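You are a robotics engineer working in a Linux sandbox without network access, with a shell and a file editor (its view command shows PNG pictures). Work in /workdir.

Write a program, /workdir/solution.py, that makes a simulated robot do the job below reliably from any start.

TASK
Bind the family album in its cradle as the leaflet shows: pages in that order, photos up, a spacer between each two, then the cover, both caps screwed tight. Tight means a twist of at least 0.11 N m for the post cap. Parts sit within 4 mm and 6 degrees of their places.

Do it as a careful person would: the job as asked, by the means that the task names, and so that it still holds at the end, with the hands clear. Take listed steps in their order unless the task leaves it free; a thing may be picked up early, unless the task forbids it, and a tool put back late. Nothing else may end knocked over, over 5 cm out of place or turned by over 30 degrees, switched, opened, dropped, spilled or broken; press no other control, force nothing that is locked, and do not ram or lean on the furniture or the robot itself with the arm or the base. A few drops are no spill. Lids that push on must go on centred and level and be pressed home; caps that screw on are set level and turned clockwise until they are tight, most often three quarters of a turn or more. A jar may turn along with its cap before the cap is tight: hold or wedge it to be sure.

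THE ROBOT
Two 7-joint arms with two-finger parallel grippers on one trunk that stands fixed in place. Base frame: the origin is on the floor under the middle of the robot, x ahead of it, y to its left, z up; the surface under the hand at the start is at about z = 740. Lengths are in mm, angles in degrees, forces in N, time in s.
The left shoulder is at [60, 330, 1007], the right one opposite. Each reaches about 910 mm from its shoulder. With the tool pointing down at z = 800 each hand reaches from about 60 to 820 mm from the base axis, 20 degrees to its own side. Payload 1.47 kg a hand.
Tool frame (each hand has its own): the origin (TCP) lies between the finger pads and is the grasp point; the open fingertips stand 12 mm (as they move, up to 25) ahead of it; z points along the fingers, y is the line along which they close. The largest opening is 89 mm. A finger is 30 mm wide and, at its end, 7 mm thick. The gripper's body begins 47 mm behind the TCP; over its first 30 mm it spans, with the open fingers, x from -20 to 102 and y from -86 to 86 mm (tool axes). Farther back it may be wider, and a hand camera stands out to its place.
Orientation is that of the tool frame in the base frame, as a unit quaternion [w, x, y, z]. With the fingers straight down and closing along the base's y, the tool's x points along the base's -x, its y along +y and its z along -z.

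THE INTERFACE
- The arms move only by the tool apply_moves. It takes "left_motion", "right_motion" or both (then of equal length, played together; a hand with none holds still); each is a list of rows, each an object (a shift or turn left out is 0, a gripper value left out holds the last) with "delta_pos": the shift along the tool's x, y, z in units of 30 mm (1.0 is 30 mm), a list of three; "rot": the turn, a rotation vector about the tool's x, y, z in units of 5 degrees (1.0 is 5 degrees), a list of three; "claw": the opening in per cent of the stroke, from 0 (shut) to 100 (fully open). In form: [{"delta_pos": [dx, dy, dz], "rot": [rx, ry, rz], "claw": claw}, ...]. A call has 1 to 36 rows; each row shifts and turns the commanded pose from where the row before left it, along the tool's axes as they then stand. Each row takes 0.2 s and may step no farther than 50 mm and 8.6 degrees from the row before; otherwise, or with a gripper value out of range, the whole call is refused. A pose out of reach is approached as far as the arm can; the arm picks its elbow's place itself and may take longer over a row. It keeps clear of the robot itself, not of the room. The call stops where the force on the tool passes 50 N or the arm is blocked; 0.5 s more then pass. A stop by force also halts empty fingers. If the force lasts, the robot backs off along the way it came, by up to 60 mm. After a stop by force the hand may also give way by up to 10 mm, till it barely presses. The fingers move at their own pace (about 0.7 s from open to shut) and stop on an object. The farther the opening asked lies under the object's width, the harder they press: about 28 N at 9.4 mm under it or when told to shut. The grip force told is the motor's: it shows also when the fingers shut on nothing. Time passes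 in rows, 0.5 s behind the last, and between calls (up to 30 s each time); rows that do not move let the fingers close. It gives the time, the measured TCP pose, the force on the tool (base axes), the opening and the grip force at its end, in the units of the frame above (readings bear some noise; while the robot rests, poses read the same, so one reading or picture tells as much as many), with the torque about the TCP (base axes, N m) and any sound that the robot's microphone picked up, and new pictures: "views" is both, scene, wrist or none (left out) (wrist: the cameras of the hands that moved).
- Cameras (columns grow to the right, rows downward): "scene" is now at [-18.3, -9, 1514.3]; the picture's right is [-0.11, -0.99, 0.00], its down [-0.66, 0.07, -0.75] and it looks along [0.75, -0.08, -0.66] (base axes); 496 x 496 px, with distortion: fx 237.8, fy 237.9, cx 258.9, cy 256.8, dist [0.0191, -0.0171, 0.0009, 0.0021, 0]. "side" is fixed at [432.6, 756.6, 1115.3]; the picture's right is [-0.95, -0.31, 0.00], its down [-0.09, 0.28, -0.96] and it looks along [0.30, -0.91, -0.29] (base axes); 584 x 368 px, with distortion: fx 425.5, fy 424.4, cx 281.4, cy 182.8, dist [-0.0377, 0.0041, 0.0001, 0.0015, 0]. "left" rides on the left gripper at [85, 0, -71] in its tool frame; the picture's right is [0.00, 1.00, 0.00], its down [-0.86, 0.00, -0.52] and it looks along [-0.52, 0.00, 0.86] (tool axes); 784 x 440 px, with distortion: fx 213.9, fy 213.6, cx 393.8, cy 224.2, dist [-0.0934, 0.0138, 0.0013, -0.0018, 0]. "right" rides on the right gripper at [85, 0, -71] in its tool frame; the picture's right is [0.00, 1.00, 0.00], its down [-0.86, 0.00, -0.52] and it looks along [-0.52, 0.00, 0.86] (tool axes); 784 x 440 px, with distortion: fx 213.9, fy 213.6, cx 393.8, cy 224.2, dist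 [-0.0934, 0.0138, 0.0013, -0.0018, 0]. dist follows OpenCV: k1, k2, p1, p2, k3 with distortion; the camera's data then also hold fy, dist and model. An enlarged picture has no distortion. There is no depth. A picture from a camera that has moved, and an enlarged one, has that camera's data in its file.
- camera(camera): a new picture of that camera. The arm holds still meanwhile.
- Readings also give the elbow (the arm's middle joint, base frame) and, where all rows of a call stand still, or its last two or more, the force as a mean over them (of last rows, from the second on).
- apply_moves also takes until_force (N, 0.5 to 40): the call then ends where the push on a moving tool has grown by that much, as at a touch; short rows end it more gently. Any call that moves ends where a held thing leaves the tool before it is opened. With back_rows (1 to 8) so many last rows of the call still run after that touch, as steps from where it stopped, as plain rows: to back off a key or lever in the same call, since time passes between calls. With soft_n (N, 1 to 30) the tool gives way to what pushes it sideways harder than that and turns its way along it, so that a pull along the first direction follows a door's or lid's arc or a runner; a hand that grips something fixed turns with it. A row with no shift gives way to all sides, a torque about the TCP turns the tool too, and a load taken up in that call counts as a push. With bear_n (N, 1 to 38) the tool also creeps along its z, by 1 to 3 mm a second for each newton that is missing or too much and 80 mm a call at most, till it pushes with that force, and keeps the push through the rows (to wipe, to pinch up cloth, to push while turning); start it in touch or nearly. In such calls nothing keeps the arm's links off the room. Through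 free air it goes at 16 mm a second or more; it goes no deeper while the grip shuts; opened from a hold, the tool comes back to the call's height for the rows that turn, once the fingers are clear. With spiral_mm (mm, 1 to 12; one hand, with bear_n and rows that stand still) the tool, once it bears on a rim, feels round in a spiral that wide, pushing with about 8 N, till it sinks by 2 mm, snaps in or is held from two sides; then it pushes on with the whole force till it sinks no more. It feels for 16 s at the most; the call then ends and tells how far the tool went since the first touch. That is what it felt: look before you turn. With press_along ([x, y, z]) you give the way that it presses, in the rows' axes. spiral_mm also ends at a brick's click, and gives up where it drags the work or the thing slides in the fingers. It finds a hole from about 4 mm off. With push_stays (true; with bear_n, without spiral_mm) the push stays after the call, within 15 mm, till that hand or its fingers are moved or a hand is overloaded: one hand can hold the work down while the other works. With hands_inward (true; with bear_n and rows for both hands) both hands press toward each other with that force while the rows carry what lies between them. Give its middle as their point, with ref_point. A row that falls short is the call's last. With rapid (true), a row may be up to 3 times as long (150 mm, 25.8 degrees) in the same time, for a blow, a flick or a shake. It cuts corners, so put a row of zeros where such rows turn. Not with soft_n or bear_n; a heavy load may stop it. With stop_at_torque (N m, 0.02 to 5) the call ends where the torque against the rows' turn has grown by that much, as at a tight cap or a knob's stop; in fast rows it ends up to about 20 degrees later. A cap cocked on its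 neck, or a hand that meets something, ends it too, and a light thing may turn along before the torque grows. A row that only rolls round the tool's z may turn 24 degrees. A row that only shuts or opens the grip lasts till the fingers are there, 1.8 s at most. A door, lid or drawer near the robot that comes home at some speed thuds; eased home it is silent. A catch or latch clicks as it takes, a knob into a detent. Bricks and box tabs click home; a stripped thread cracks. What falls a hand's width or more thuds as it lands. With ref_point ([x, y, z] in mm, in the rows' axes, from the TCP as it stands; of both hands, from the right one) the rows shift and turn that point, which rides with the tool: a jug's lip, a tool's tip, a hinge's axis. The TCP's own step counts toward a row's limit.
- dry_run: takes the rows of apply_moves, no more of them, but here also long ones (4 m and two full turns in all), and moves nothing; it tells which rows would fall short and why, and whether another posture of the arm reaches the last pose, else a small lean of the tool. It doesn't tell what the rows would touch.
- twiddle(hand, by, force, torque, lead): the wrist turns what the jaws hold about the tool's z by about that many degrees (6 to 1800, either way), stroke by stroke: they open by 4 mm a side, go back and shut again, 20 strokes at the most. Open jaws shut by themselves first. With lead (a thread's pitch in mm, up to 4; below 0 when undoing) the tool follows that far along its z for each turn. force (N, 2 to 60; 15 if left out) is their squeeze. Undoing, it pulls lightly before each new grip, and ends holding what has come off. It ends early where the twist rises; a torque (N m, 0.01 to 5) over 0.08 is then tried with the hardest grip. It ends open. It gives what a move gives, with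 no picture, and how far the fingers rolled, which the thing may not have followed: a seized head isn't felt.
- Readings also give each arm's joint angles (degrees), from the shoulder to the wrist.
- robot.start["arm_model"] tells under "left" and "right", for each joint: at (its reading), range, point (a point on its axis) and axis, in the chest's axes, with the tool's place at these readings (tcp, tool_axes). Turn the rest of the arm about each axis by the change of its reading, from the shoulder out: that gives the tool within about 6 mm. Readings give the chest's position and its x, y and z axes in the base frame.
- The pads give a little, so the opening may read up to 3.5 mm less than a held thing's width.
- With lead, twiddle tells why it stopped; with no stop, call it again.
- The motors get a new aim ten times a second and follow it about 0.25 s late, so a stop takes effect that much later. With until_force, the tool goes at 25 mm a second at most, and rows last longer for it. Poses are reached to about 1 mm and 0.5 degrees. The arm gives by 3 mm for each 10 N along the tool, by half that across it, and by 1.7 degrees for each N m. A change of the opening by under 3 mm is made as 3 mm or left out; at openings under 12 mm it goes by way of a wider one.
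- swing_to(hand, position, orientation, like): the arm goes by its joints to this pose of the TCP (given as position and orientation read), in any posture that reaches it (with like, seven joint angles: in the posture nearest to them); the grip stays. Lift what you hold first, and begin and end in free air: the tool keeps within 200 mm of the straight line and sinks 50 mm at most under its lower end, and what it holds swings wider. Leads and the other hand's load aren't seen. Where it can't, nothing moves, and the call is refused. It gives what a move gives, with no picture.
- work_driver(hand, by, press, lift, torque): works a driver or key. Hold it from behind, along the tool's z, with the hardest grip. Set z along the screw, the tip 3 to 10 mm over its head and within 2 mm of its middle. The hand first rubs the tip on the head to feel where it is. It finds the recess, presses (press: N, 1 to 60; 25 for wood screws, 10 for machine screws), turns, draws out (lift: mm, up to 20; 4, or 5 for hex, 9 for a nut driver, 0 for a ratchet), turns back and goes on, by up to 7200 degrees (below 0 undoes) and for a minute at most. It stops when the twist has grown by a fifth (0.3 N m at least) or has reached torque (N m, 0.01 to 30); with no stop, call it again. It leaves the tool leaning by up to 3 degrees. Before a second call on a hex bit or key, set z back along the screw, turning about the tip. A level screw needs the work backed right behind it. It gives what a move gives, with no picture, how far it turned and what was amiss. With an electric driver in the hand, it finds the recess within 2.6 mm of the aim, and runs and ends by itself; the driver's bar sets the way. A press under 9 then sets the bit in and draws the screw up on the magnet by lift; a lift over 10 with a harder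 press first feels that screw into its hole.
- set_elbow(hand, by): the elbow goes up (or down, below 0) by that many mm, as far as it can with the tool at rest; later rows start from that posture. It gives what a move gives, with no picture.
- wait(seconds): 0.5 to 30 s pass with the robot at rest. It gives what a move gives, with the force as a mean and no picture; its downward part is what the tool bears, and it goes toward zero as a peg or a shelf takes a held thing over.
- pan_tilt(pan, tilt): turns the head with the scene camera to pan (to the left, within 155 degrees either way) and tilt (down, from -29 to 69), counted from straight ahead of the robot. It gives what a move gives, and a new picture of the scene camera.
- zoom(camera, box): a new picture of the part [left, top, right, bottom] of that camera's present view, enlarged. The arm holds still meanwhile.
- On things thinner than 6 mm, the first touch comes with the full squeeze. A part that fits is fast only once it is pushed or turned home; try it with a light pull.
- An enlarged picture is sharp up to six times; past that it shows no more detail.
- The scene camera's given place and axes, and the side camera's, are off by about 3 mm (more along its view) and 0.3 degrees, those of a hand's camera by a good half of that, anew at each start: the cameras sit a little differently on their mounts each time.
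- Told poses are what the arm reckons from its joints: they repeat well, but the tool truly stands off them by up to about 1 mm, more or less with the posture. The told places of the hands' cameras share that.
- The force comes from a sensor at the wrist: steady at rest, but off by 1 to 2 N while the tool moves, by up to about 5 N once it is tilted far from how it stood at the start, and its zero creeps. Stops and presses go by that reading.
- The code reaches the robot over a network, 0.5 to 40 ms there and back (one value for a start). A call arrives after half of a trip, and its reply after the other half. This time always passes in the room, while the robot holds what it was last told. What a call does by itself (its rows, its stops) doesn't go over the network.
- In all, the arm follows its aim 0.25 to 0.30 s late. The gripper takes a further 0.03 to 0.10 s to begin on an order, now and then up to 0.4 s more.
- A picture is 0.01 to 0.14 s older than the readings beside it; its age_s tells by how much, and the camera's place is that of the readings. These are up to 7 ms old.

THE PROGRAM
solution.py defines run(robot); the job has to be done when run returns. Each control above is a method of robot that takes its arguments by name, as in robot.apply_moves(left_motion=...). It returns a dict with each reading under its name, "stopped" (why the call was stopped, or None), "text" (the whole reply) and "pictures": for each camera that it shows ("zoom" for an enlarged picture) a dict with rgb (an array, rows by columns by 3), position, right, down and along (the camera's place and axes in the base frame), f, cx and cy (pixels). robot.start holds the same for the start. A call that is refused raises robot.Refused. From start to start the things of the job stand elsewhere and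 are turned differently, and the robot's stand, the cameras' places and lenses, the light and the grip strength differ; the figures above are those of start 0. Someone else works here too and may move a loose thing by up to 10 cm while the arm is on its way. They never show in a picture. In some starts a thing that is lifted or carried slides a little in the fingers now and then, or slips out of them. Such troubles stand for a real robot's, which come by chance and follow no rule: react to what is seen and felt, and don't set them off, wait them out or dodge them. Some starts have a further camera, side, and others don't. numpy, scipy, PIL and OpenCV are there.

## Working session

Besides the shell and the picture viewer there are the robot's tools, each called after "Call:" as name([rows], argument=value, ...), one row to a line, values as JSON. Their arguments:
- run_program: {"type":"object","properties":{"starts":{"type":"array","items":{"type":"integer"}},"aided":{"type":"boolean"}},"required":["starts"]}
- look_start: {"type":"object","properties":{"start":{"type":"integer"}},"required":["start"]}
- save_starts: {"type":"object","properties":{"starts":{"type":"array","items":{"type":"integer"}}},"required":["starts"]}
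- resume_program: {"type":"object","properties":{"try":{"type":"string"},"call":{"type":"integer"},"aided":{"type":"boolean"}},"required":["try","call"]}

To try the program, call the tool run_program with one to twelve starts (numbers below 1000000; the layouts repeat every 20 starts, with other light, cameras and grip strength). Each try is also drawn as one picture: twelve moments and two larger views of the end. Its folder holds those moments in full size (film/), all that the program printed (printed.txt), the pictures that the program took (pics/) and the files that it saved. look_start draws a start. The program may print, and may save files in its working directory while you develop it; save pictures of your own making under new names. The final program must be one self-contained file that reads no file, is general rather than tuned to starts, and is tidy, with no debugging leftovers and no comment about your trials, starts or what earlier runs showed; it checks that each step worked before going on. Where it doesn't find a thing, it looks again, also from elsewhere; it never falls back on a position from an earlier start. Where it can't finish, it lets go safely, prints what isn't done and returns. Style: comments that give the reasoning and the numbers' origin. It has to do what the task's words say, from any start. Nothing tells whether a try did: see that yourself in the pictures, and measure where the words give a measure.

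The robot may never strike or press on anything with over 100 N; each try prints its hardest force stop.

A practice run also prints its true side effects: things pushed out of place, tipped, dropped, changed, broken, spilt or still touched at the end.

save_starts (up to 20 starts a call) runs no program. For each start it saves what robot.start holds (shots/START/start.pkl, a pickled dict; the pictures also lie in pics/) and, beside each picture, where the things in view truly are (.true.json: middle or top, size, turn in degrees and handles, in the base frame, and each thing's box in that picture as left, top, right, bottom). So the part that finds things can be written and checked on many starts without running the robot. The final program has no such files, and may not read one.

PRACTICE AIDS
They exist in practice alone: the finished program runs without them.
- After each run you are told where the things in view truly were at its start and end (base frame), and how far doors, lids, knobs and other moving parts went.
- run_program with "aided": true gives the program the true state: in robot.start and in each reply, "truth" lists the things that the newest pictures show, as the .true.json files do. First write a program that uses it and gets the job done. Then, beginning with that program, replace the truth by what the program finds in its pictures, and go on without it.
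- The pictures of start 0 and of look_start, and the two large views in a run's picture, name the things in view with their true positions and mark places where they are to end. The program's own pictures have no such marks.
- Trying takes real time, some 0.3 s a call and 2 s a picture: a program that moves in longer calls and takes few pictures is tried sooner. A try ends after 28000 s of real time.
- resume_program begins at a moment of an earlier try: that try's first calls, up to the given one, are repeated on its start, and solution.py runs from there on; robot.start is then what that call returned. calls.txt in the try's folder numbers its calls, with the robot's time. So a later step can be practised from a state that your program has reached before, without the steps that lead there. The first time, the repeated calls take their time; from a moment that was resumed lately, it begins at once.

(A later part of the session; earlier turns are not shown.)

```bash
cd /workdir && cat src/a_geom.py src/b_robot.py src/c_see.py
```

```text
"""Bind the family album: four pages with spacers between them, the cover, two caps.

The right hand lifts each sheet out of the rack from above and passes it to the left
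hand, which lays it over the posts from the robot's side (the rack leaves no room for
a level right hand).  The right hand's camera lines holes and posts up meanwhile.
The left hand sets the spacers and the caps under its own camera.

Lengths are in mm and angles in degrees, in the base frame unless said otherwise.
"""
import copy
import itertools
from contextlib import suppress

import cv2
import numpy as np
from scipy.optimize import linear_sum_assignment
from scipy.spatial.transform import Rotation

X, Y, Z = np.eye(3)


class Trouble(Exception):
    """A step did not work."""


class Refusal(Trouble):
    """The robot would not do a call, and nothing moved."""


# ---------------------------------------------------------------- geometry

def unit(v):
    return v / np.linalg.norm(v, axis=-1, keepdims=True)


def turn(axis, degrees):
    return Rotation.from_rotvec(unit(np.asarray(axis, float)) * np.radians(degrees)).as_matrix()


def heading(v):
    return np.degrees(np.arctan2(v[1], v[0]))


def level(degrees):
    """The level unit vector with this heading."""
    return turn(Z, degrees) @ X


def axes(x, z):
    return np.column_stack([x, np.cross(z, x), z])


class Pose:
    """A place and an orientation.  `a @ b` chains poses or maps points."""

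    def __init__(self, p, R=np.eye(3)):
        self.p, self.R = np.array(p, float), np.array(R, float)

    def __matmul__(self, other):
        if isinstance(other, Pose):
            return Pose(self.p + self.R @ other.p, self.R @ other.R)
        return np.asarray(other, float) @ self.R.T + self.p

    def inverse(self):
        return Pose(-self.R.T @ self.p, self.R.T)

    def shifted(self, by):
        return Pose(self.p + by, self.R)

    def at_height(self, z):
        return Pose([self.p[0], self.p[1], z], self.R)

    def backed(self, by):
        """Moved back along its own z."""
        return self.shifted(-by * self.R[:, 2])

    def turned(self, axis, degrees, about=None):
        about = self.p if about is None else about
        R = turn(axis, degrees)
        return Pose(about + R @ (self.p - about), R @ self.R)

    def twist_to(self, other):
        """The rotation vector (degrees, own axes) that leads to the other orientation."""
        return Rotation.from_matrix(self.R.T @ other.R).as_rotvec(degrees=True)

    def toward(self, other, share):
        R = Rotation.from_rotvec(self.twist_to(other) * share, degrees=True).as_matrix()
        return Pose(self.p + (other.p - self.p) * share, self.R @ R)

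    def gap(self, other):
        return np.linalg.norm(other.p - self.p), np.linalg.norm(self.twist_to(other))


def downward(camera_heading, lean=0):
    """Fingers down, the camera on the given side, the tips swung that way by `lean`."""
    x = level(camera_heading)
    return turn(np.cross(x, Z), lean) @ axes(x, -Z)


# ---------------------------------------------------------------- the robot

# Link lengths, read off robot.start["arm_model"] with all joints at zero: (along, across).
UPPER_ARM, FOREARM, WRIST = (293.0, 52.5), (342.5, 77.5), (247.0, 76.0)
FULL_STRETCH = 645   # shoulder to wrist; the straight arm spans 648.8
EASY_STRETCH = 628   # up to here the elbow is bent enough to follow rows well
STROKE = 89.0        # the largest opening
TIP = 24.0           # nearly shut fingertips stand this far ahead of the TCP
ROW_TIME = 0.2
LENS = np.array([85.0, 0, -71])   # a hand's camera in the tool frame; it looks 31 degrees inward


class Hand:
    """One arm with its gripper.  Rows are relative, so it keeps the commanded pose."""

    def __init__(self, cell, name):
        self.cell, self.name = cell, name
        self.side = 1 if name == "right" else -1
        model = cell.state["arm_model"][name]
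        self.low, self.high = np.array(model["range"]).T
        self.shoulder = np.array(cell.state["chest position"]) + model["point"][0]
        self.aim = self.pose
        self.mount_error = np.zeros(3)   # of its camera, in the tool's axes
        self.load = None                 # the pose of what it holds, in the tool frame
        self.way_back = []               # the poses passed since that was taken

    def read(self, what):
        return np.array(self.cell.state[f"{self.name}_{what}"], float)

    @property
    def pose(self):
        w, x, y, z = self.read("orientation")
        return Pose(self.read("position"), Rotation.from_quat([x, y, z, w]).as_matrix())

    @property
    def width(self):
        return float(self.read("width"))

    @property
    def holds(self):
        return self.load is not None and self.width > 1

    def stretch(self, pose):
        """The least distance from shoulder to wrist with which a pose can be held."""
        d = pose.backed(WRIST[0]).p - self.shoulder
        along = d @ pose.R[:, 2]
        return np.hypot(along, np.sqrt(d @ d - along ** 2) - WRIST[1])

    def least_lean(self, *pose_makers, least=0):
        """The least lean with which all these poses (functions of it) are in easy reach."""
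        leans = range(least, 37, 2)
        stretch = [max(self.stretch(make(lean)) for make in pose_makers) for lean in leans]
        return leans[np.argmin(np.maximum(stretch, EASY_STRETCH))]

    def azimuth(self, point):
        return heading(point - self.shoulder)

    def postures(self, pose):
        """All joint sets that reach a pose, with elbow and wrist places.

        The last joint fixes the wrist.  The forearm then has to be square to the sixth
        axis and at a known angle to the line from the shoulder, which leaves two ways.
        """
        def dot(a, b):
            return (a * b).sum(-1, keepdims=True)

        def angle(a, b, about):
            return np.arctan2(dot(np.cross(a, b), about), dot(a, b))

        x, y, z = pose.R.T
        q7 = np.radians(np.arange(-174, 175, 1.0))[:, None]
        c, s = np.cos(q7 * self.side), np.sin(q7 * self.side)
        x6, y6 = s * y - c * x, -s * x - c * y
        wrist = pose.p - WRIST[0] * z + WRIST[1] * x6
        span = np.linalg.norm(wrist - self.shoulder, axis=1, keepdims=True)
        line = (wrist - self.shoulder) / span
        upper, fore = np.hypot(*UPPER_ARM), np.hypot(*FOREARM)
        found = []
        with np.errstate(invalid="ignore"):
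            cone = (np.arccos((fore ** 2 + span ** 2 - upper ** 2) / (2 * fore * span))
                    + np.arctan2(FOREARM[1], FOREARM[0]))
            a, b = dot(line, z), dot(line, x6)
            for way, flip in itertools.product((1, -1), repeat=2):
                q6 = -np.arctan2(b, a) - way * np.arccos(np.cos(cone) / np.hypot(a, b))
                z5 = np.cos(q6) * z - np.sin(q6) * x6
                x4 = np.cos(cone) * unit(z5 - dot(z5, line) * line) - np.sin(cone) * line
                y4 = np.cross(z5, x4)
                elbow = wrist - FOREARM[0] * z5 + FOREARM[1] * x4
                up = unit(elbow - self.shoulder)
                z3 = (UPPER_ARM[0] * up - UPPER_ARM[1] * np.cross(y4, up)) / upper
                q1 = np.arctan2(flip * z3[:, 1:2], flip * z3[:, :1])
                y2 = np.hstack([-np.sin(q1), np.cos(q1), 0 * q1])
                q = np.degrees(np.hstack([
                    self.side * q1, flip * np.arccos(z3[:, 2:]), self.side * angle(y2, y4, z3),
                    angle(z3, z5, y4) % (2 * np.pi), self.side * angle(y4, y6, z5),
                    (q6 + np.pi) % (2 * np.pi) - np.pi, q7]))
                found.append(np.hstack([q, elbow])[((q > self.low) & (q < self.high)).all(1)])
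        found = np.vstack(found)
        return found[:, :7], found[:, 7:]

    def swing_once(self, pose, then=None):
        """Go by the joints, into the plainest posture for this pose or for one to follow:
        elbow up, joints off their ends."""
        q, elbow = self.postures(then or pose)
        if not len(q):
            raise Trouble(f"the {self.name} hand cannot reach {pose.p.round()}")
        room = np.minimum(q - self.low, self.high - q).min(1)
        # A sixth joint below zero would hang the wrist under a level tool.
        merit = np.minimum(room, 45) + elbow[:, 2] / 5 - np.abs(q[:, 2]) / 4 - 200 * (q[:, 5] < 10)
        x, y, z, w = Rotation.from_matrix(pose.R).as_quat()
        reply = self.cell.call("swing_to", hand=self.name, position=pose.p.tolist(),
                               orientation=[w, x, y, z], like=q[np.argmax(merit)].tolist())
        self.arrive(pose, reply["stopped"])

    def swing(self, pose, then=None):
        """A swing that would stray too far is refused: then untwist the arm and come nearer."""
        for _ in range(3):
            with suppress(Refusal):
                return self.swing_once(pose, then)
            with suppress(Trouble):
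                self.swing_once(self.aim)
            way = (pose.p - self.aim.p) * [1, 1, 0]
            self.move(self.aim.shifted(way * 90 / max(np.linalg.norm(way), 90)))
        self.swing_once(pose)

    def move(self, *poses, speed=200, spin=40, width=None, goes=2, **stops):
        """Go straight through the poses (mm/s, degrees/s).  With a stop condition,
        tell whether it was met; any other stop is trouble.  Close to the trunk the
        arm may end a little short while its elbow comes round, and gets a second go."""
        rows, last = [], self.aim
        for goal in poses:
            far, round_ = last.gap(goal)
            count = max(1, int(np.ceil(max(far / speed, round_ / spin) / ROW_TIME - 0.01)))
            start = last
            for i in range(count):
                # The robot takes rows to a tenth of a mm and degree; the rest goes into the next.
                step = start.toward(goal, (i + 1) / count)
                shift, twist = (last.inverse() @ step.p).round(1), last.twist_to(step).round(1)
                last = last @ Pose(shift, Rotation.from_rotvec(twist, degrees=True).as_matrix())
                row = {"delta_pos": (shift / 30).tolist(), "rot": (twist / 5).tolist()}
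                if width is not None:
                    row["claw"] = min(100, 100 * width / STROKE)
                rows.append((row, last))
        for first in range(0, len(rows), 36):
            part = rows[first:first + 36]
            motion = {f"{self.name}_motion": [row for row, _ in part]}
            stopped = self.cell.call("apply_moves", **motion, **stops)["stopped"]
            if "bear_n" in stops or stops and "asked" in (stopped or ""):
                self.aim = self.pose
                return True
            self.arrive(part[-1][1], stopped, 1 if stops else goes)
        return False

    def arrive(self, goal, stopped, goes=1):
        far, round_ = self.pose.gap(goal)
        if stopped or far > 6 or round_ > 3:
            self.aim = self.pose
            if stopped or far > 40 or goes == 1:
                raise Trouble(f"the {self.name} hand did not get to {goal.p.round()}: "
                              f"{stopped or f'{far:.0f} mm and {round_:.0f} degrees short'}")
            self.move(goal, speed=50, spin=20, goes=goes - 1)
        else:
            self.aim = goal

    def raise_elbow(self):
        """Rows may leave the elbow thrown inward, in the other arm's way."""
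        with suppress(Refusal):
            self.cell.call("set_elbow", hand=self.name, by=200)

    def grip(self, width):
        self.move(self.aim, width=width)

    def carry(self, *poses, **pace):
        self.move(*poses, **pace)
        self.way_back += poses

    def put_back(self):
        """Go back the way it came, and feel for the end."""
        place, *way = self.way_back
        self.rise(way[-1].p[2] if way else 0)
        self.move(*way[::-1], speed=100, spin=30)
        self.move(place, until_force=3)
        self.load = None

    def within_reach(self, pose):
        """The pose drawn in toward the shoulder as far as the reach asks for."""
        for _ in range(30):
            if self.stretch(pose) > EASY_STRETCH:
                pose = pose.shifted(-10 * level(self.azimuth(pose.p)))
        return pose

    def rise(self, z):
        try:
            self.move(self.within_reach(self.aim.at_height(max(z, self.aim.p[2]))))
        except Trouble:
            # Close to the trunk the arm may stop a little short, which is high enough.
            if self.pose.p[2] < z - 50:
                raise


def tones(rgb):
    """Brightness and two colour ratios, as logarithms: contrasts then hold in any light."""
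    r, g, b = np.moveaxis(np.log(rgb.astype(np.float32) + 16), -1, 0)
    return np.dstack([(r + g + b) / 3, r - g, g - b])


class View:
    """A picture with its camera's geometry."""

    def __init__(self, picture, camera):
        self.rgb, self.camera = picture["rgb"], camera
        self.tones = tones(self.rgb)
        self.pose = Pose(picture["position"],
                         np.column_stack([picture[k] for k in ("right", "down", "along")]))
        self.f = np.array([picture["f"], picture.get("fy", picture["f"])])
        self.centre = np.array([picture["cx"], picture["cy"]])
        self.dist = picture.get("dist")

    def project(self, points):
        q = (np.asarray(points, float) - self.pose.p) @ self.pose.R
        xy = q[..., :2] / np.maximum(q[..., 2:], 1)
        if self.dist is not None:
            # Only used to aim a zoom, so the radial terms are enough.
            r2 = np.minimum((xy ** 2).sum(-1, keepdims=True), 5)
            xy = xy * (1 + self.dist[0] * r2 + self.dist[1] * r2 ** 2)
        return self.centre + self.f * xy

    def scale(self, point):
        """Pixels to the mm at a point."""
        return self.f[0] / max((point - self.pose.p) @ self.pose.R[:, 2], 1)


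class Cell:
    """The robot with its latest readings and its cameras."""

    def __init__(self, robot):
        self.robot, self.state = robot, dict(robot.start)
        self.left, self.right = Hand(self, "left"), Hand(self, "right")
        self.hands = {"left": self.left, "right": self.right}
        self.cameras = {name: View(shot, name) for name, shot in robot.start["pictures"].items()}
        self.mounts = {name: hand.pose.inverse() @ self.cameras[name].pose
                       for name, hand in self.hands.items()}

    def call(self, control, **arguments):
        try:
            reply = getattr(self.robot, control)(**arguments)
        except self.robot.Refused as why:
            raise Refusal(f"{control} was refused: {why}") from None
        self.state.update(reply)
        return reply

    def turn_head(self, point):
        d = point - self.cameras["scene"].pose.p
        tilt = np.degrees(np.arctan2(-d[2], np.hypot(d[0], d[1])))
        reply = self.call("pan_tilt", pan=float(heading(d)), tilt=float(min(tilt, 68)))
        self.cameras["scene"] = View(reply["pictures"]["scene"], "scene")

    def look(self, camera, points, margin):
        """An enlarged picture that holds the points and a margin round them."""
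        whole = self.cameras[camera]
        if camera in self.hands:
            whole.pose = self.hands[camera].pose @ self.mounts[camera]
        ring = margin * np.array([level(a) for a in range(0, 360, 45)])
        pixels = whole.project((np.reshape(points, (-1, 1, 3)) + ring).reshape(-1, 3))
        size = np.array(whole.rgb.shape[1::-1])
        low, high = np.clip(pixels.min(0), 0, size), np.clip(pixels.max(0), 0, size)
        half = np.maximum(high - low, size / 6) / 2   # pictures are sharp up to six times
        middle = np.clip((low + high) / 2, half, size - half)
        box = np.round([*(middle - half), *(middle + half)]).astype(int).tolist()
        view = View(self.call("zoom", camera=camera, box=box)["pictures"]["zoom"], camera)
        if camera in self.hands:
            hand = self.hands[camera]
            view.pose = view.pose.shifted(hand.pose.R @ hand.mount_error)
        return view



# ---------------------------------------------------------------- outlines in pictures

class Outline:
    """Points on the rim of a flat face (z = 0), their outward directions, and the
    thickness of what lies under the face.  `shade` weighs brightness against colour:
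    it is low for things whose glints and lit walls would draw false rims."""

    def __init__(self, *parts, thickness=0.0, shade=1.0):
        self.rim, self.out = (np.vstack(column) for column in zip(*parts))
        self.thickness, self.shade = thickness, shade

    def silhouette(self, view, pose):
        """Where a wall faces the camera, its foot stands out instead of the rim."""
        eye = pose.inverse() @ view.pose.p
        facing = ((eye - self.rim) * self.out).sum(1) > 0
        return self.rim - self.thickness * np.outer(facing == (eye[2] > 0), Z)


def edge(start, end, count):
    """A straight rim with the inside on its left."""
    start, end = np.array([*start, 0.0]), np.array([*end, 0.0])
    share = (np.arange(count)[:, None] + 0.5) / count
    return start + share * (end - start), np.tile(np.cross(unit(end - start), Z), (count, 1))


def box(x, y, counts):
    corners = [(-x, -y), (x, -y), (x, y), (-x, y), (-x, -y)]
    return [edge(corners[i], corners[i + 1], counts[i % 2]) for i in range(4)]


def ring(x, y, radius, count):
    """A round rim; a radius below zero makes it a hole's."""
    out = np.array([level(a) for a in np.arange(count) * 360 / count])
    return np.array([x, y, 0]) + radius * out, out


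def spread(most, step):
    count = np.ceil(most / step)
    return np.arange(-count, count + 1) * step


def scan(view, outline, pose, reach, step, turns=(0,), tint=None, plane=np.eye(3), count=1, apart=20):
    """Try an outline at all shifts and turns within a plane.  Gives the best (score, pose)
    pairs; the score, 0 to 1, is the contrast across the rim where the inside has the tint."""
    scale = view.scale(pose.p)
    image = cv2.GaussianBlur(view.tones, (0, 0), max(0.6, 0.3 * step * scale))
    likeness = np.ones(image.shape[:2]) if tint is None else tint(image)
    image = np.dstack([image, likeness]).astype(np.float32)
    lens = np.array([[view.f[0], 0, view.centre[0]], [0, view.f[1], view.centre[1]], [0, 0, 1]])
    half = np.ceil(np.ones(2) * reach / step).astype(int)
    first = -step * plane[:, :2] @ half
    weights = np.array([[outline.shade ** 2, 1.0, 1, 0]])

    def seen(point):
        """The picture at this point of the outline, for every shift."""
        grid = np.column_stack([step * plane[:, :2], point + first - view.pose.p])
        return cv2.warpPerspective(image, lens @ view.pose.R.T @ grid, tuple(2 * half + 1),
                                   flags=cv2.INTER_LINEAR | cv2.WARP_INVERSE_MAP,
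                                   borderMode=cv2.BORDER_REPLICATE)

    scores = np.zeros((len(turns), *(2 * half[::-1] + 1)), np.float32)
    for score, angle in zip(scores, turns):
        turned = pose.turned(plane[:, 2], angle)
        rim, out = turned @ outline.silhouette(view, turned), outline.out @ turned.R.T
        across = unit(np.cross(rim - view.pose.p, np.cross(turned.R[:, 2], out)))
        across *= np.sign((across * out).sum(1, keepdims=True)) * max(step, 1.5 / scale)
        for inner, outer in zip(rim - across, rim + across):
            inside = seen(inner)
            contrast = cv2.transform((inside - seen(outer)) ** 2, weights)
            score += inside[..., 3] * contrast / (contrast + 0.04) / len(rim)
    best, found = scores.max(0), []
    rows, columns = np.indices(best.shape)
    for _ in range(count):
        row, column = np.unravel_index(np.argmax(best), best.shape)
        turned = pose.turned(plane[:, 2], turns[np.argmax(scores[:, row, column])])
        found.append((float(best[row, column]),
                      turned.shifted(first + step * plane[:, :2] @ [column, row])))
        best[np.hypot(rows - row, columns - column) * step < apart] = 0
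    return found


def refine(view, outline, pose, slack, band, tint=None):
    """Pull an outline onto the edges that lie within `band` mm of it.  `slack` tells how
    far it may go along and about its own axes (mm, degrees; 0 fixes).  Gives the pose
    and the share of the rim that has an edge."""
    image = cv2.GaussianBlur(view.tones, (0, 0), 0.8)
    scale = view.scale(pose.p)
    slack, amount = np.array(slack, float), np.zeros(6)

    def placed(amount):
        x = amount * slack
        return pose @ Pose(x[:3], Rotation.from_rotvec(x[3:], degrees=True).as_matrix())

    for window in np.geomspace(max(band * scale, 2), 1.5, 8):
        now = placed(amount)
        rim = outline.silhouette(view, now)
        pixels = view.project(now @ rim)
        along, out = (view.project(now @ (rim + 0.1 * way)) - pixels
                      for way in (np.cross(Z, outline.out), outline.out))
        normal = unit(along[:, ::-1] * [1, -1])
        normal *= np.sign((normal * out).sum(1, keepdims=True))
        offsets = np.arange(-2 * window - 3, 2 * window + 3, 0.25)
        line = (pixels[:, None] + offsets[:, None] * normal[:, None]).astype(np.float32)
        profile = cv2.remap(image, line, None, cv2.INTER_CUBIC, borderMode=cv2.BORDER_REPLICATE)
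        slope = np.linalg.norm((profile[:, 12:-8] - profile[:, 8:-12]) * [outline.shade, 1, 1], axis=2)
        offsets = offsets[10:-10]
        peak = (slope >= np.roll(slope, 1, 1)) & (slope >= np.roll(slope, -1, 1))
        peak[:, [0, -1]] = False
        # Faint edges count little; so do far ones, and those with another colour inside.
        merit = peak * slope / (slope + 0.03) * np.exp(-0.5 * (offsets / window) ** 2)
        likeness = 1 if tint is None else 0.2 + 0.8 * tint(profile[:, :-20])
        best = np.argmax(merit * likeness, axis=1)
        miss, weight = offsets[best], (merit * likeness).max(1) ** 2
        moves = np.column_stack([
            ((view.project(placed(amount + 1e-3 * e) @ rim) - pixels) * normal).sum(1) / 1e-3
            for e in np.eye(6)])
        amount += np.linalg.solve(moves.T @ (weight[:, None] * moves) + np.eye(6),
                                  moves.T @ (weight * miss) - amount)
    return placed(amount), float((merit.max(1) > 0.3).mean())
```

```bash
cd /workdir && cat src/d_things.py src/e_holds.py
```

```text
# ---------------------------------------------------------------- the things

# Heights: the table's is given; the others are measured up from it on the parts.
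TABLE = 740.0
BACK_TOP = TABLE + 48
POST_TIP = TABLE + 75
SHOULDER = POST_TIP - 7      # the 5 mm thread ends on the 6 mm shaft
RACK_TOP = TABLE + 190
FENCE_TOP = TABLE + 50
RAIL_TOP = TABLE + 15
TRAY_FLOOR = TABLE + 5
PAGE, COVER, SPACER, CAP_HEIGHT = 2.0, 3.0, 3.0, 11.0   # thicknesses
SPACER_WIDTH, CAP_WIDTH = 22.0, 20.0
RAILS = np.array([-5.0, 50])                            # across the tray, from its middle
PAIR = np.array([[-40.0, 0, 0], [40, 0, 0]])            # posts, and holes, about their middle

# A sheet's frame: origin in the middle of the photo side, x from the holes to the free
# end, z out of the photos.  Its holes' frame has x along them, like the posts' frame.
SHEET_CORNERS = np.array([[-90.0, -65, 0], [90, -65, 0], [90, 65, 0], [-90, 65, 0]])
SHEET_HOLES = Pose([-78, 0, 0], axes(Y, Z))


def sheet_end(depth, count):
    """The free end of a sheet, with so much of both sides."""
    return Outline(edge((90 - depth, -65), (90, -65), count), edge((90, -65), (90, 65), 12),
                   edge((90, 65), (90 - depth, 65), count), thickness=PAGE, shade=0.6)


def holes(count):
    return [ring(x, 0, -4, count) for x in PAIR[:, 0]]


SHEET = Outline(*box(90, 65, (14, 10)), thickness=PAGE)
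HOLES = Outline(*holes(16), thickness=PAGE)
BOUND_END = Outline(*holes(16), edge((65, -30), (65, 12), 6), edge((65, 12), (-65, 12), 12),
                    edge((-65, 12), (-65, -30), 6), thickness=PAGE)
STRIP = Outline(*box(65, 11, (8, 3)), thickness=SPACER)
HOLED_STRIP = Outline(*box(65, 11, (16, 8)), *holes(16), thickness=SPACER)
CAP = Outline(ring(0, 0, CAP_WIDTH / 2, 32), thickness=CAP_HEIGHT - 1)
CAP_FACE = Outline(ring(0, 0, CAP_WIDTH / 2 - 0.9, 32))   # inside the chamfer
BORE = Outline(ring(0, 0, -2.6, 16))
CAP_SIDE = Outline(*box(CAP_HEIGHT / 2, CAP_WIDTH / 2, (5, 10)))   # lying with its axis along x
TRAY = Outline(*box(100, 100, (8, 8)), thickness=15)
LEAFLET = Outline(*box(210, 148.5, (8, 6)))   # an A3 board
FENCE = Outline(edge((74.4, -100), (74.4, 21.4), 8), edge((74.4, 21.4), (-74.4, 21.4), 12),
                edge((-74.4, 21.4), (-74.4, -100), 8))   # the cradle's, about the posts' right place
ENDPAPER = Outline(*box(60.5, 75.6, (8, 10)))   # on the album's back; its middle is 88.4 from the posts


def tinted(colour, brightness, ratios):
    """How like a colour each pixel is, given how far brightness and ratios may stray."""
    spread = np.array([brightness, ratios, ratios])
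    return lambda image: 1 / (1 + (((image - colour) / spread) ** 2).sum(-1) ** 2)


WHITE = tinted((5.45, 0.05, 0.14), 0.8, 0.22)
GREY = tinted((4.7, 0.12, 0.1), 0.9, 0.21)
WOOD = tinted((5.3, 0.17, 0.33), 0.6, 0.22)
BRASS = tinted((4.9, 0.3, 0.95), 2.0, 0.42)


def pale_wood(image):
    """Strong light washes the wood out to white."""
    return np.maximum(WOOD(image), WHITE(image))


def colour_at(view, points):
    pixels = view.project(points).astype(np.float32)[None]
    return np.median(cv2.remap(view.tones, pixels, None, cv2.INTER_LINEAR)[0], axis=0)


def sheet_colour(view, pose):
    """The colour of the margin at the free end, which no photo covers."""
    return colour_at(view, pose @ [[86, y, 0] for y in range(-56, 57, 8)])


def colour_gaps(wanted, seen):
    """Squared differences of all pairs of colours; brightness counts half."""
    return (((np.array(wanted)[:, None] - np.array(seen)) * [0.5, 1, 1]) ** 2).sum(-1)


def brass_only(view, point, size):
    """The view with small brass things white and all else black.  Brass is yellower
    than any page, or else glints; both count from the surroundings' median colour."""
    around = tones(cv2.medianBlur(view.rgb, min(2 * int(size * view.scale(point) / 2) + 1, 201)))
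    lead = view.tones - around
    yellow = lead[..., 2] / np.maximum(0.9 - around[..., 2], 0.3)
    glint = lead[..., 0] / np.clip(5.5 - around[..., 0], 0.25, 0.7)
    share = np.clip((np.maximum(yellow, 0) + np.maximum(glint, 0) - 0.2) / 0.6, 0, 1)
    bare = copy.copy(view)
    bare.tones = share[..., None] * np.float32([0.5, 0, 0])
    return bare


def post_outline(view, spine, posts, lowest):
    """The posts' silhouette, drawn in the plane of their tips: each slice of a post is
    a disc there, shifted toward the camera's foot."""
    eye = spine.inverse() @ view.pose.p
    slices = [(0, 1.7), (0.9, 2.65)] + [(d, 2.65 if d < 7 else 3) for d in np.arange(2, lowest, 0.5)]
    parts = []
    for post in posts:
        toward = unit((eye - post) * [1, 1, 0])
        discs = [((eye + (post - depth * Z - eye) * eye[2] / (eye[2] + depth)) * [1, 1, 0],
                  radius * eye[2] / (eye[2] + depth)) for depth, radius in slices]
        centres, radii = (np.array(column) for column in zip(*discs))
        out = np.array([turn(Z, a) @ -toward for a in np.linspace(-80, 80, 11)])
        outermost = np.argmax(out @ centres.T + radii, axis=1)
        parts.append((centres[outermost] + radii[outermost, None] * out, out))
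        for side in (np.cross(Z, toward), np.cross(toward, Z)):
            down = np.linspace(2, len(slices) - 1, 4).astype(int)
            parts.append((centres[down] + radii[down, None] * side, np.tile(side, (4, 1))))
    return Outline(*parts)


def standing(x, y, lean=3):
    """A sheet in the rack, holes down, facing the robot and leaning back."""
    return Pose([x, y, RACK_TOP - 90], turn(Y, lean) @ axes(Z, -X))


def read_leaflet(view, pose):
    """The colours of the pages in the order of the steps, then the cover's.

    The steps fill a grid of panels, 101.5 by 86 mm; 2, 4, 6 and 8 each show a page.
    Its bare margin beside the holes runs from (-70, 85) to (-79, 64) in panel 2."""
    margin = np.linspace([-70, 85, 0], [-79, 64, 0], 9)
    margin = np.vstack([margin + dx * X for dx in (-2, 0, 2)])
    pages = [margin + [203 * column, -86 * row, 0] for row in (0, 1) for column in (0, 1)]
    cover = np.linspace([125, -85, 0], [175, -85, 0], 9)   # in the last panel, from above
    return [colour_at(view, pose @ points) for points in pages + [cover]]


def find_posts(view, guess, reach, stack_top, posts=PAIR):
    """The posts' frame (at their tips, x from the near to the far one), or None.
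    A single post tells neither the turn nor the depth."""
    view, visible = brass_only(view, guess.p, 18), min(POST_TIP - stack_top, 12)
    both = len(posts) - 1
    for reach, step, turns in ((reach, 1.2, both * reach / 3), (2, 0.5, both * 1.5)):
        score, guess = scan(view, post_outline(view, guess, posts, visible), guess, reach, step,
                            spread(turns, step), lambda image: 2 * image[..., 0])[0]
    pose, share = refine(view, post_outline(view, guess, posts, visible), guess,
                         (2, 2, 2 * both, 0, 0, 2 * both), 0.8)
    DBG(score, share, pose)
    return pose if score > 0.28 and share > 0.6 else None


def locate(view, outline, guess, reach, turns, step, slack, tint=None, plane=np.eye(3), least=0.5):
    """The pose of a thing within `reach` mm and `turns` degrees of a guess, or None."""
    size = np.linalg.norm(outline.rim, axis=1).max()
    score, pose = scan(view, outline, guess, reach, step, spread(turns, np.degrees(step / size)),
                       tint, plane)[0]
    pose, share = refine(view, outline, pose, slack, 1.5 * step, tint)
    DBG(_sys._getframe(1).f_code.co_name, score, share, pose, 'moved', guess.inverse() @ pose)
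    return pose if score > least and share > 0.6 else None


def hued(colour):
    """How like a colour each pixel is in any slant of the light: the hue stays within
    some 10 degrees, while saturation and brightness stray far."""
    plane = np.array([[0, 0], [0.71, 0.41], [0, 0.82]])   # tones to an even plane of colours
    chroma = colour @ plane
    plane = plane @ np.column_stack([chroma, chroma[::-1] * [1, -1]]) / (chroma @ chroma)

    def likeness(image):
        along, across = np.moveaxis(image @ plane, -1, 0)
        offs = (across / (0.15 * np.abs(along) + 0.02 / np.linalg.norm(chroma)),
                (along - 0.95) / 0.6, (image[..., 0] - colour[0]) / 0.7)
        return np.float32(1 / (1 + sum(off ** 2 for off in offs) ** 2))
    return likeness


def rim_fit(view, likeness, places, turns, gap):
    """For many poses of a sheet: how far its margin has the colour, and what lies `gap`
    pixels outside of it has not."""
    def all_round(corners, gap):
        quad = np.float32(view.project(places[:, None] + corners @ turns.transpose(0, 2, 1)))
        side = np.roll(quad, -1, 1) - quad
        way = np.sign(side[:, 0, 0] * side[:, 1, 1] - side[:, 0, 1] * side[:, 1, 0])
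        quad += unit(side[..., ::-1] * [1, -1]) * gap * way[:, None, None]
        rim = quad[:, :, None] + np.linspace([0.06], [0.94], 8, dtype="f") * side[:, :, None]
        return cv2.remap(likeness, rim.reshape(len(rim), -1, 2), None, cv2.INTER_LINEAR)

    inside = np.minimum(all_round(SHEET_CORNERS, -gap), all_round(SHEET_CORNERS - 7 * np.sign(SHEET_CORNERS), 0))
    return (inside - all_round(SHEET_CORNERS, gap)).mean(1)


def hunt(views, tint, middle, reach):
    """A sheet in any pose within reach of a point, as (score, pose).  Of many random poses
    the fittest are varied again and again, in ever sharper pictures."""
    chance = np.random.default_rng(0)
    places = middle + chance.uniform(-1, 1, (30000, 3)) * reach
    turns = Rotation.random(len(places), chance)
    layers = [tint(cv2.GaussianBlur(view.tones, (0, 0), 0.7)) for view in views]
    for blur, count in zip(np.geomspace(16, 1, 36), np.geomspace(3000, 150, 36).astype(int)):
        R = turns.as_matrix()
        sunk = TABLE - blur - places[:, 2] + np.abs(R[:, 2, :2]) @ [90, 65]
        fit = -0.01 * np.maximum(sunk, 0)
        for view, layer in zip(views, layers):
            gap = max(blur * view.scale(middle), 1.2)
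            fit += rim_fit(view, cv2.GaussianBlur(layer, (0, 0), gap / 2), places, R, gap) / len(views)
        fittest = np.argsort(-fit)[:count]
        best = float(fit[fittest[0]]), Pose(places[fittest[0]], R[fittest[0]])
        parents = np.repeat(fittest, 10)
        change = chance.normal(size=(len(parents), 6)) * chance.uniform(0, 1.5 * blur, (len(parents), 1))
        places = places[parents] + change[:, :3]
        turns = turns[parents] * Rotation.from_rotvec(change[:, 3:] / 70)
    return best


def right_way_round(views, tint, pose):
    """A sheet's rim fits four ways.  Its back is plain, and one end has holes; an end that
    is hidden in the rack is taken to have them."""
    def facing(pose):
        return [view for view in views if unit(view.pose.p - pose.p) @ pose.R[:, 2] > 0.25]

    def plain(pose):
        grid = pose @ [[[x, y, 0] for x in range(-60, 61, 12)] for y in range(-40, 41, 10)]
        patches = [cv2.remap(view.tones, np.float32(view.project(grid)), None, cv2.INTER_LINEAR)
                   for view in facing(pose)]
        return max([np.mean((tint(patch[:, 1:]) > 0.2) & (np.abs(np.diff(patch, axis=1)).max(2) < 0.08))
                    for patch in patches], default=0.65)

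    def holed(pose):
        ends = [(view, side @ SHEET_HOLES) for side in (pose, pose.turned(pose.R[:, 0], 180)) for view in facing(side)]
        return max([scan(view, HOLES, end, 5, 1, plane=end.R)[0][0] for view, end in ends] + [0]) + pose.R[2, 0] / 6

    DBG(plain(pose), plain(pose.turned(pose.R[:, 0], 180)), holed(pose), holed(pose.turned(pose.R[:, 2], 180)))
    pose = min(pose, pose.turned(pose.R[:, 0], 180), key=plain)
    return max(pose, pose.turned(pose.R[:, 2], 180), key=holed)


# ---------------------------------------------------------------- holds

LAY_TILT = 9   # free end up, so that the lower finger (12.5 thick) clears the stack

# The left hand holds a sheet by its near edge, on the bare part beside the small photo.
# Its tip lies deep enough for the sheet to balance on that finger and on its bound end.
SIDE_GRIP = Pose([45, -31, 0], turn(Z, -12) @ axes(-X, Y)).backed(TIP)
CARRY_HEIGHT = RACK_TOP + 35   # clears the other sheets even if this one slides a little
HANDOVER = Pose([520, -40, TABLE + 295], axes(Z, Y))   # upright between the arms, holes down


def right_grip(x, y, slant):
    """The right hand's hold on a sheet: from the free end, or slanted toward the bare side."""
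    return Pose([x, y, 0], turn(Z, -slant) @ axes(Y, -X)).backed(TIP)


def top_grip(slant):
    """The hold for carrying: 22 mm deep, beside the photos."""
    return right_grip(68 + slant ** 2 / 125, -25, slant)


def lifted(tool, grip, z, way=Z):
    """The tool pose moved till the held sheet's lowest corner is at this height."""
    lowest = (tool @ grip.inverse() @ SHEET_CORNERS)[:, 2].min()
    return tool.shifted((z - lowest) / way[2] * way)


def plan_draw(hand, sheet):
    """How to draw a sheet: the hold, and the tool's poses at the grip, out of the slot
    and over the rack.  The sheet is first stood nearly upright, so that it would fall
    back into its slot.  Where the arm is too short to lift it straight up, the hold
    slants, the sheet is tipped forward, and it turns in its plane as it rises."""
    lean = np.degrees(np.arcsin(sheet.R[2, 2]))
    foot, plans = (sheet @ SHEET_CORNERS)[:, 2].min(), []
    for tip, slant in itertools.product((0, 1.5, 3, 4), (0, 12, -12, 25, -25)):
        grip = top_grip(slant)
        tipped = sheet.turned(sheet.R[:, 1], min(2 - tip - lean, 0), sheet @ [-90, 0, 0])
        up, across, normal = tipped.R.T
        hold = tipped @ grip
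        for lift, swing, shift in itertools.product(
                (45, 34), (0, 30, -30, 60, -60, 80, -80), (0, 50, -50, 100, -100)):
            free = hold.shifted(lift * up)   # the slots are 26 deep
            out = lifted(free.turned(normal, -swing).shifted(shift * across), grip, CARRY_HEIGHT, up)
            path = [free.toward(out, share) for share in np.linspace(0, 1, 7)]
            dips = any(lifted(pose, grip, foot - 3 + lift).p[2] > pose.p[2] for pose in path)
            if dips or abs(slant + swing) > 95:
                continue
            strain = max(hand.stretch(pose) for pose in path + [hold, HANDOVER @ grip]) - EASY_STRETCH + 8
            cost = (3 * max(strain, 0) + tip ** 2 + abs(slant) / 3 + abs(swing) / 8
                    + abs(shift) / 25 - lift / 2)
            plans.append((cost, grip, hold, free, out))
    return min(plans, key=lambda plan: plan[0])[1:]


def overhead(hand, point, height):
    """The tool pose from which its camera looks straight down on a point."""
    R = downward(hand.azimuth(point), 31)
    return Pose(point + height * Z - R @ LENS, R)


def pinch(point, camera_heading, lean, ahead=0):
    """Fingers down with their lowest corner at the point's height, and the middle of
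    their 32 mm wide ends `ahead` of it."""
    middle = point + ahead * level(camera_heading) + 15 * abs(np.sin(np.radians(lean))) * Z
    return Pose(middle, downward(camera_heading, lean)).backed(TIP)


def rods(pose, radius, *lines):
    """Obstacles for the fingers: level lines (x, y, x, y in a pose's frame), so thick."""
    return [(*(pose @ [[x0, y0, 0], [x1, y1, 0]])[:, :2], radius) for x0, y0, x1, y1 in lines]


def clearance(points, obstacles):
    """The least level distance from the points to the obstacles."""
    points, gaps = np.reshape(points, (-1, 3))[:, :2], [np.inf]
    for a, b, radius in obstacles:
        share = np.clip((points - a) @ (b - a) / ((b - a) @ (b - a) + 1e-6), 0, 1)
        gaps.append(np.linalg.norm(points - a - np.outer(share, b - a), axis=1).min() - radius)
    return min(gaps)


def room(tool, width, held, obstacles):
    """How far the fingers' ends (32 by 7) stay from obstacles as they shut on a part."""
    return clearance(tool @ [[x, side * y, TIP] for x in range(-16, 17, 4) for side in (-1, 1)
                             for y in np.linspace(held / 2, width / 2 + 7, 5)], obstacles)


def upright(pose, z):
    return Pose([*pose.p[:2], z], turn(Z, heading(pose.R[:, 0])))


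class Sheet:
    """A page or the cover."""

    def __init__(self, name, colour, thickness):
        self.name, self.colour, self.thickness = name, colour, thickness
        self.shades = [tinted(colour, 0.8, 0.27),
                       tinted([min(colour[0] + 0.4, 5.5), *(0.4 * colour[1:])], 0.5, 0.2)]
        self.pose = None      # in the rack
        self.lost_at = None   # about where it is, once it has slipped out of a hand

    def tint(self, image):
        """Its colour on the leaflet, or that colour washed out by strong light."""
        return np.maximum(*(shade(image) for shade in self.shades))
```

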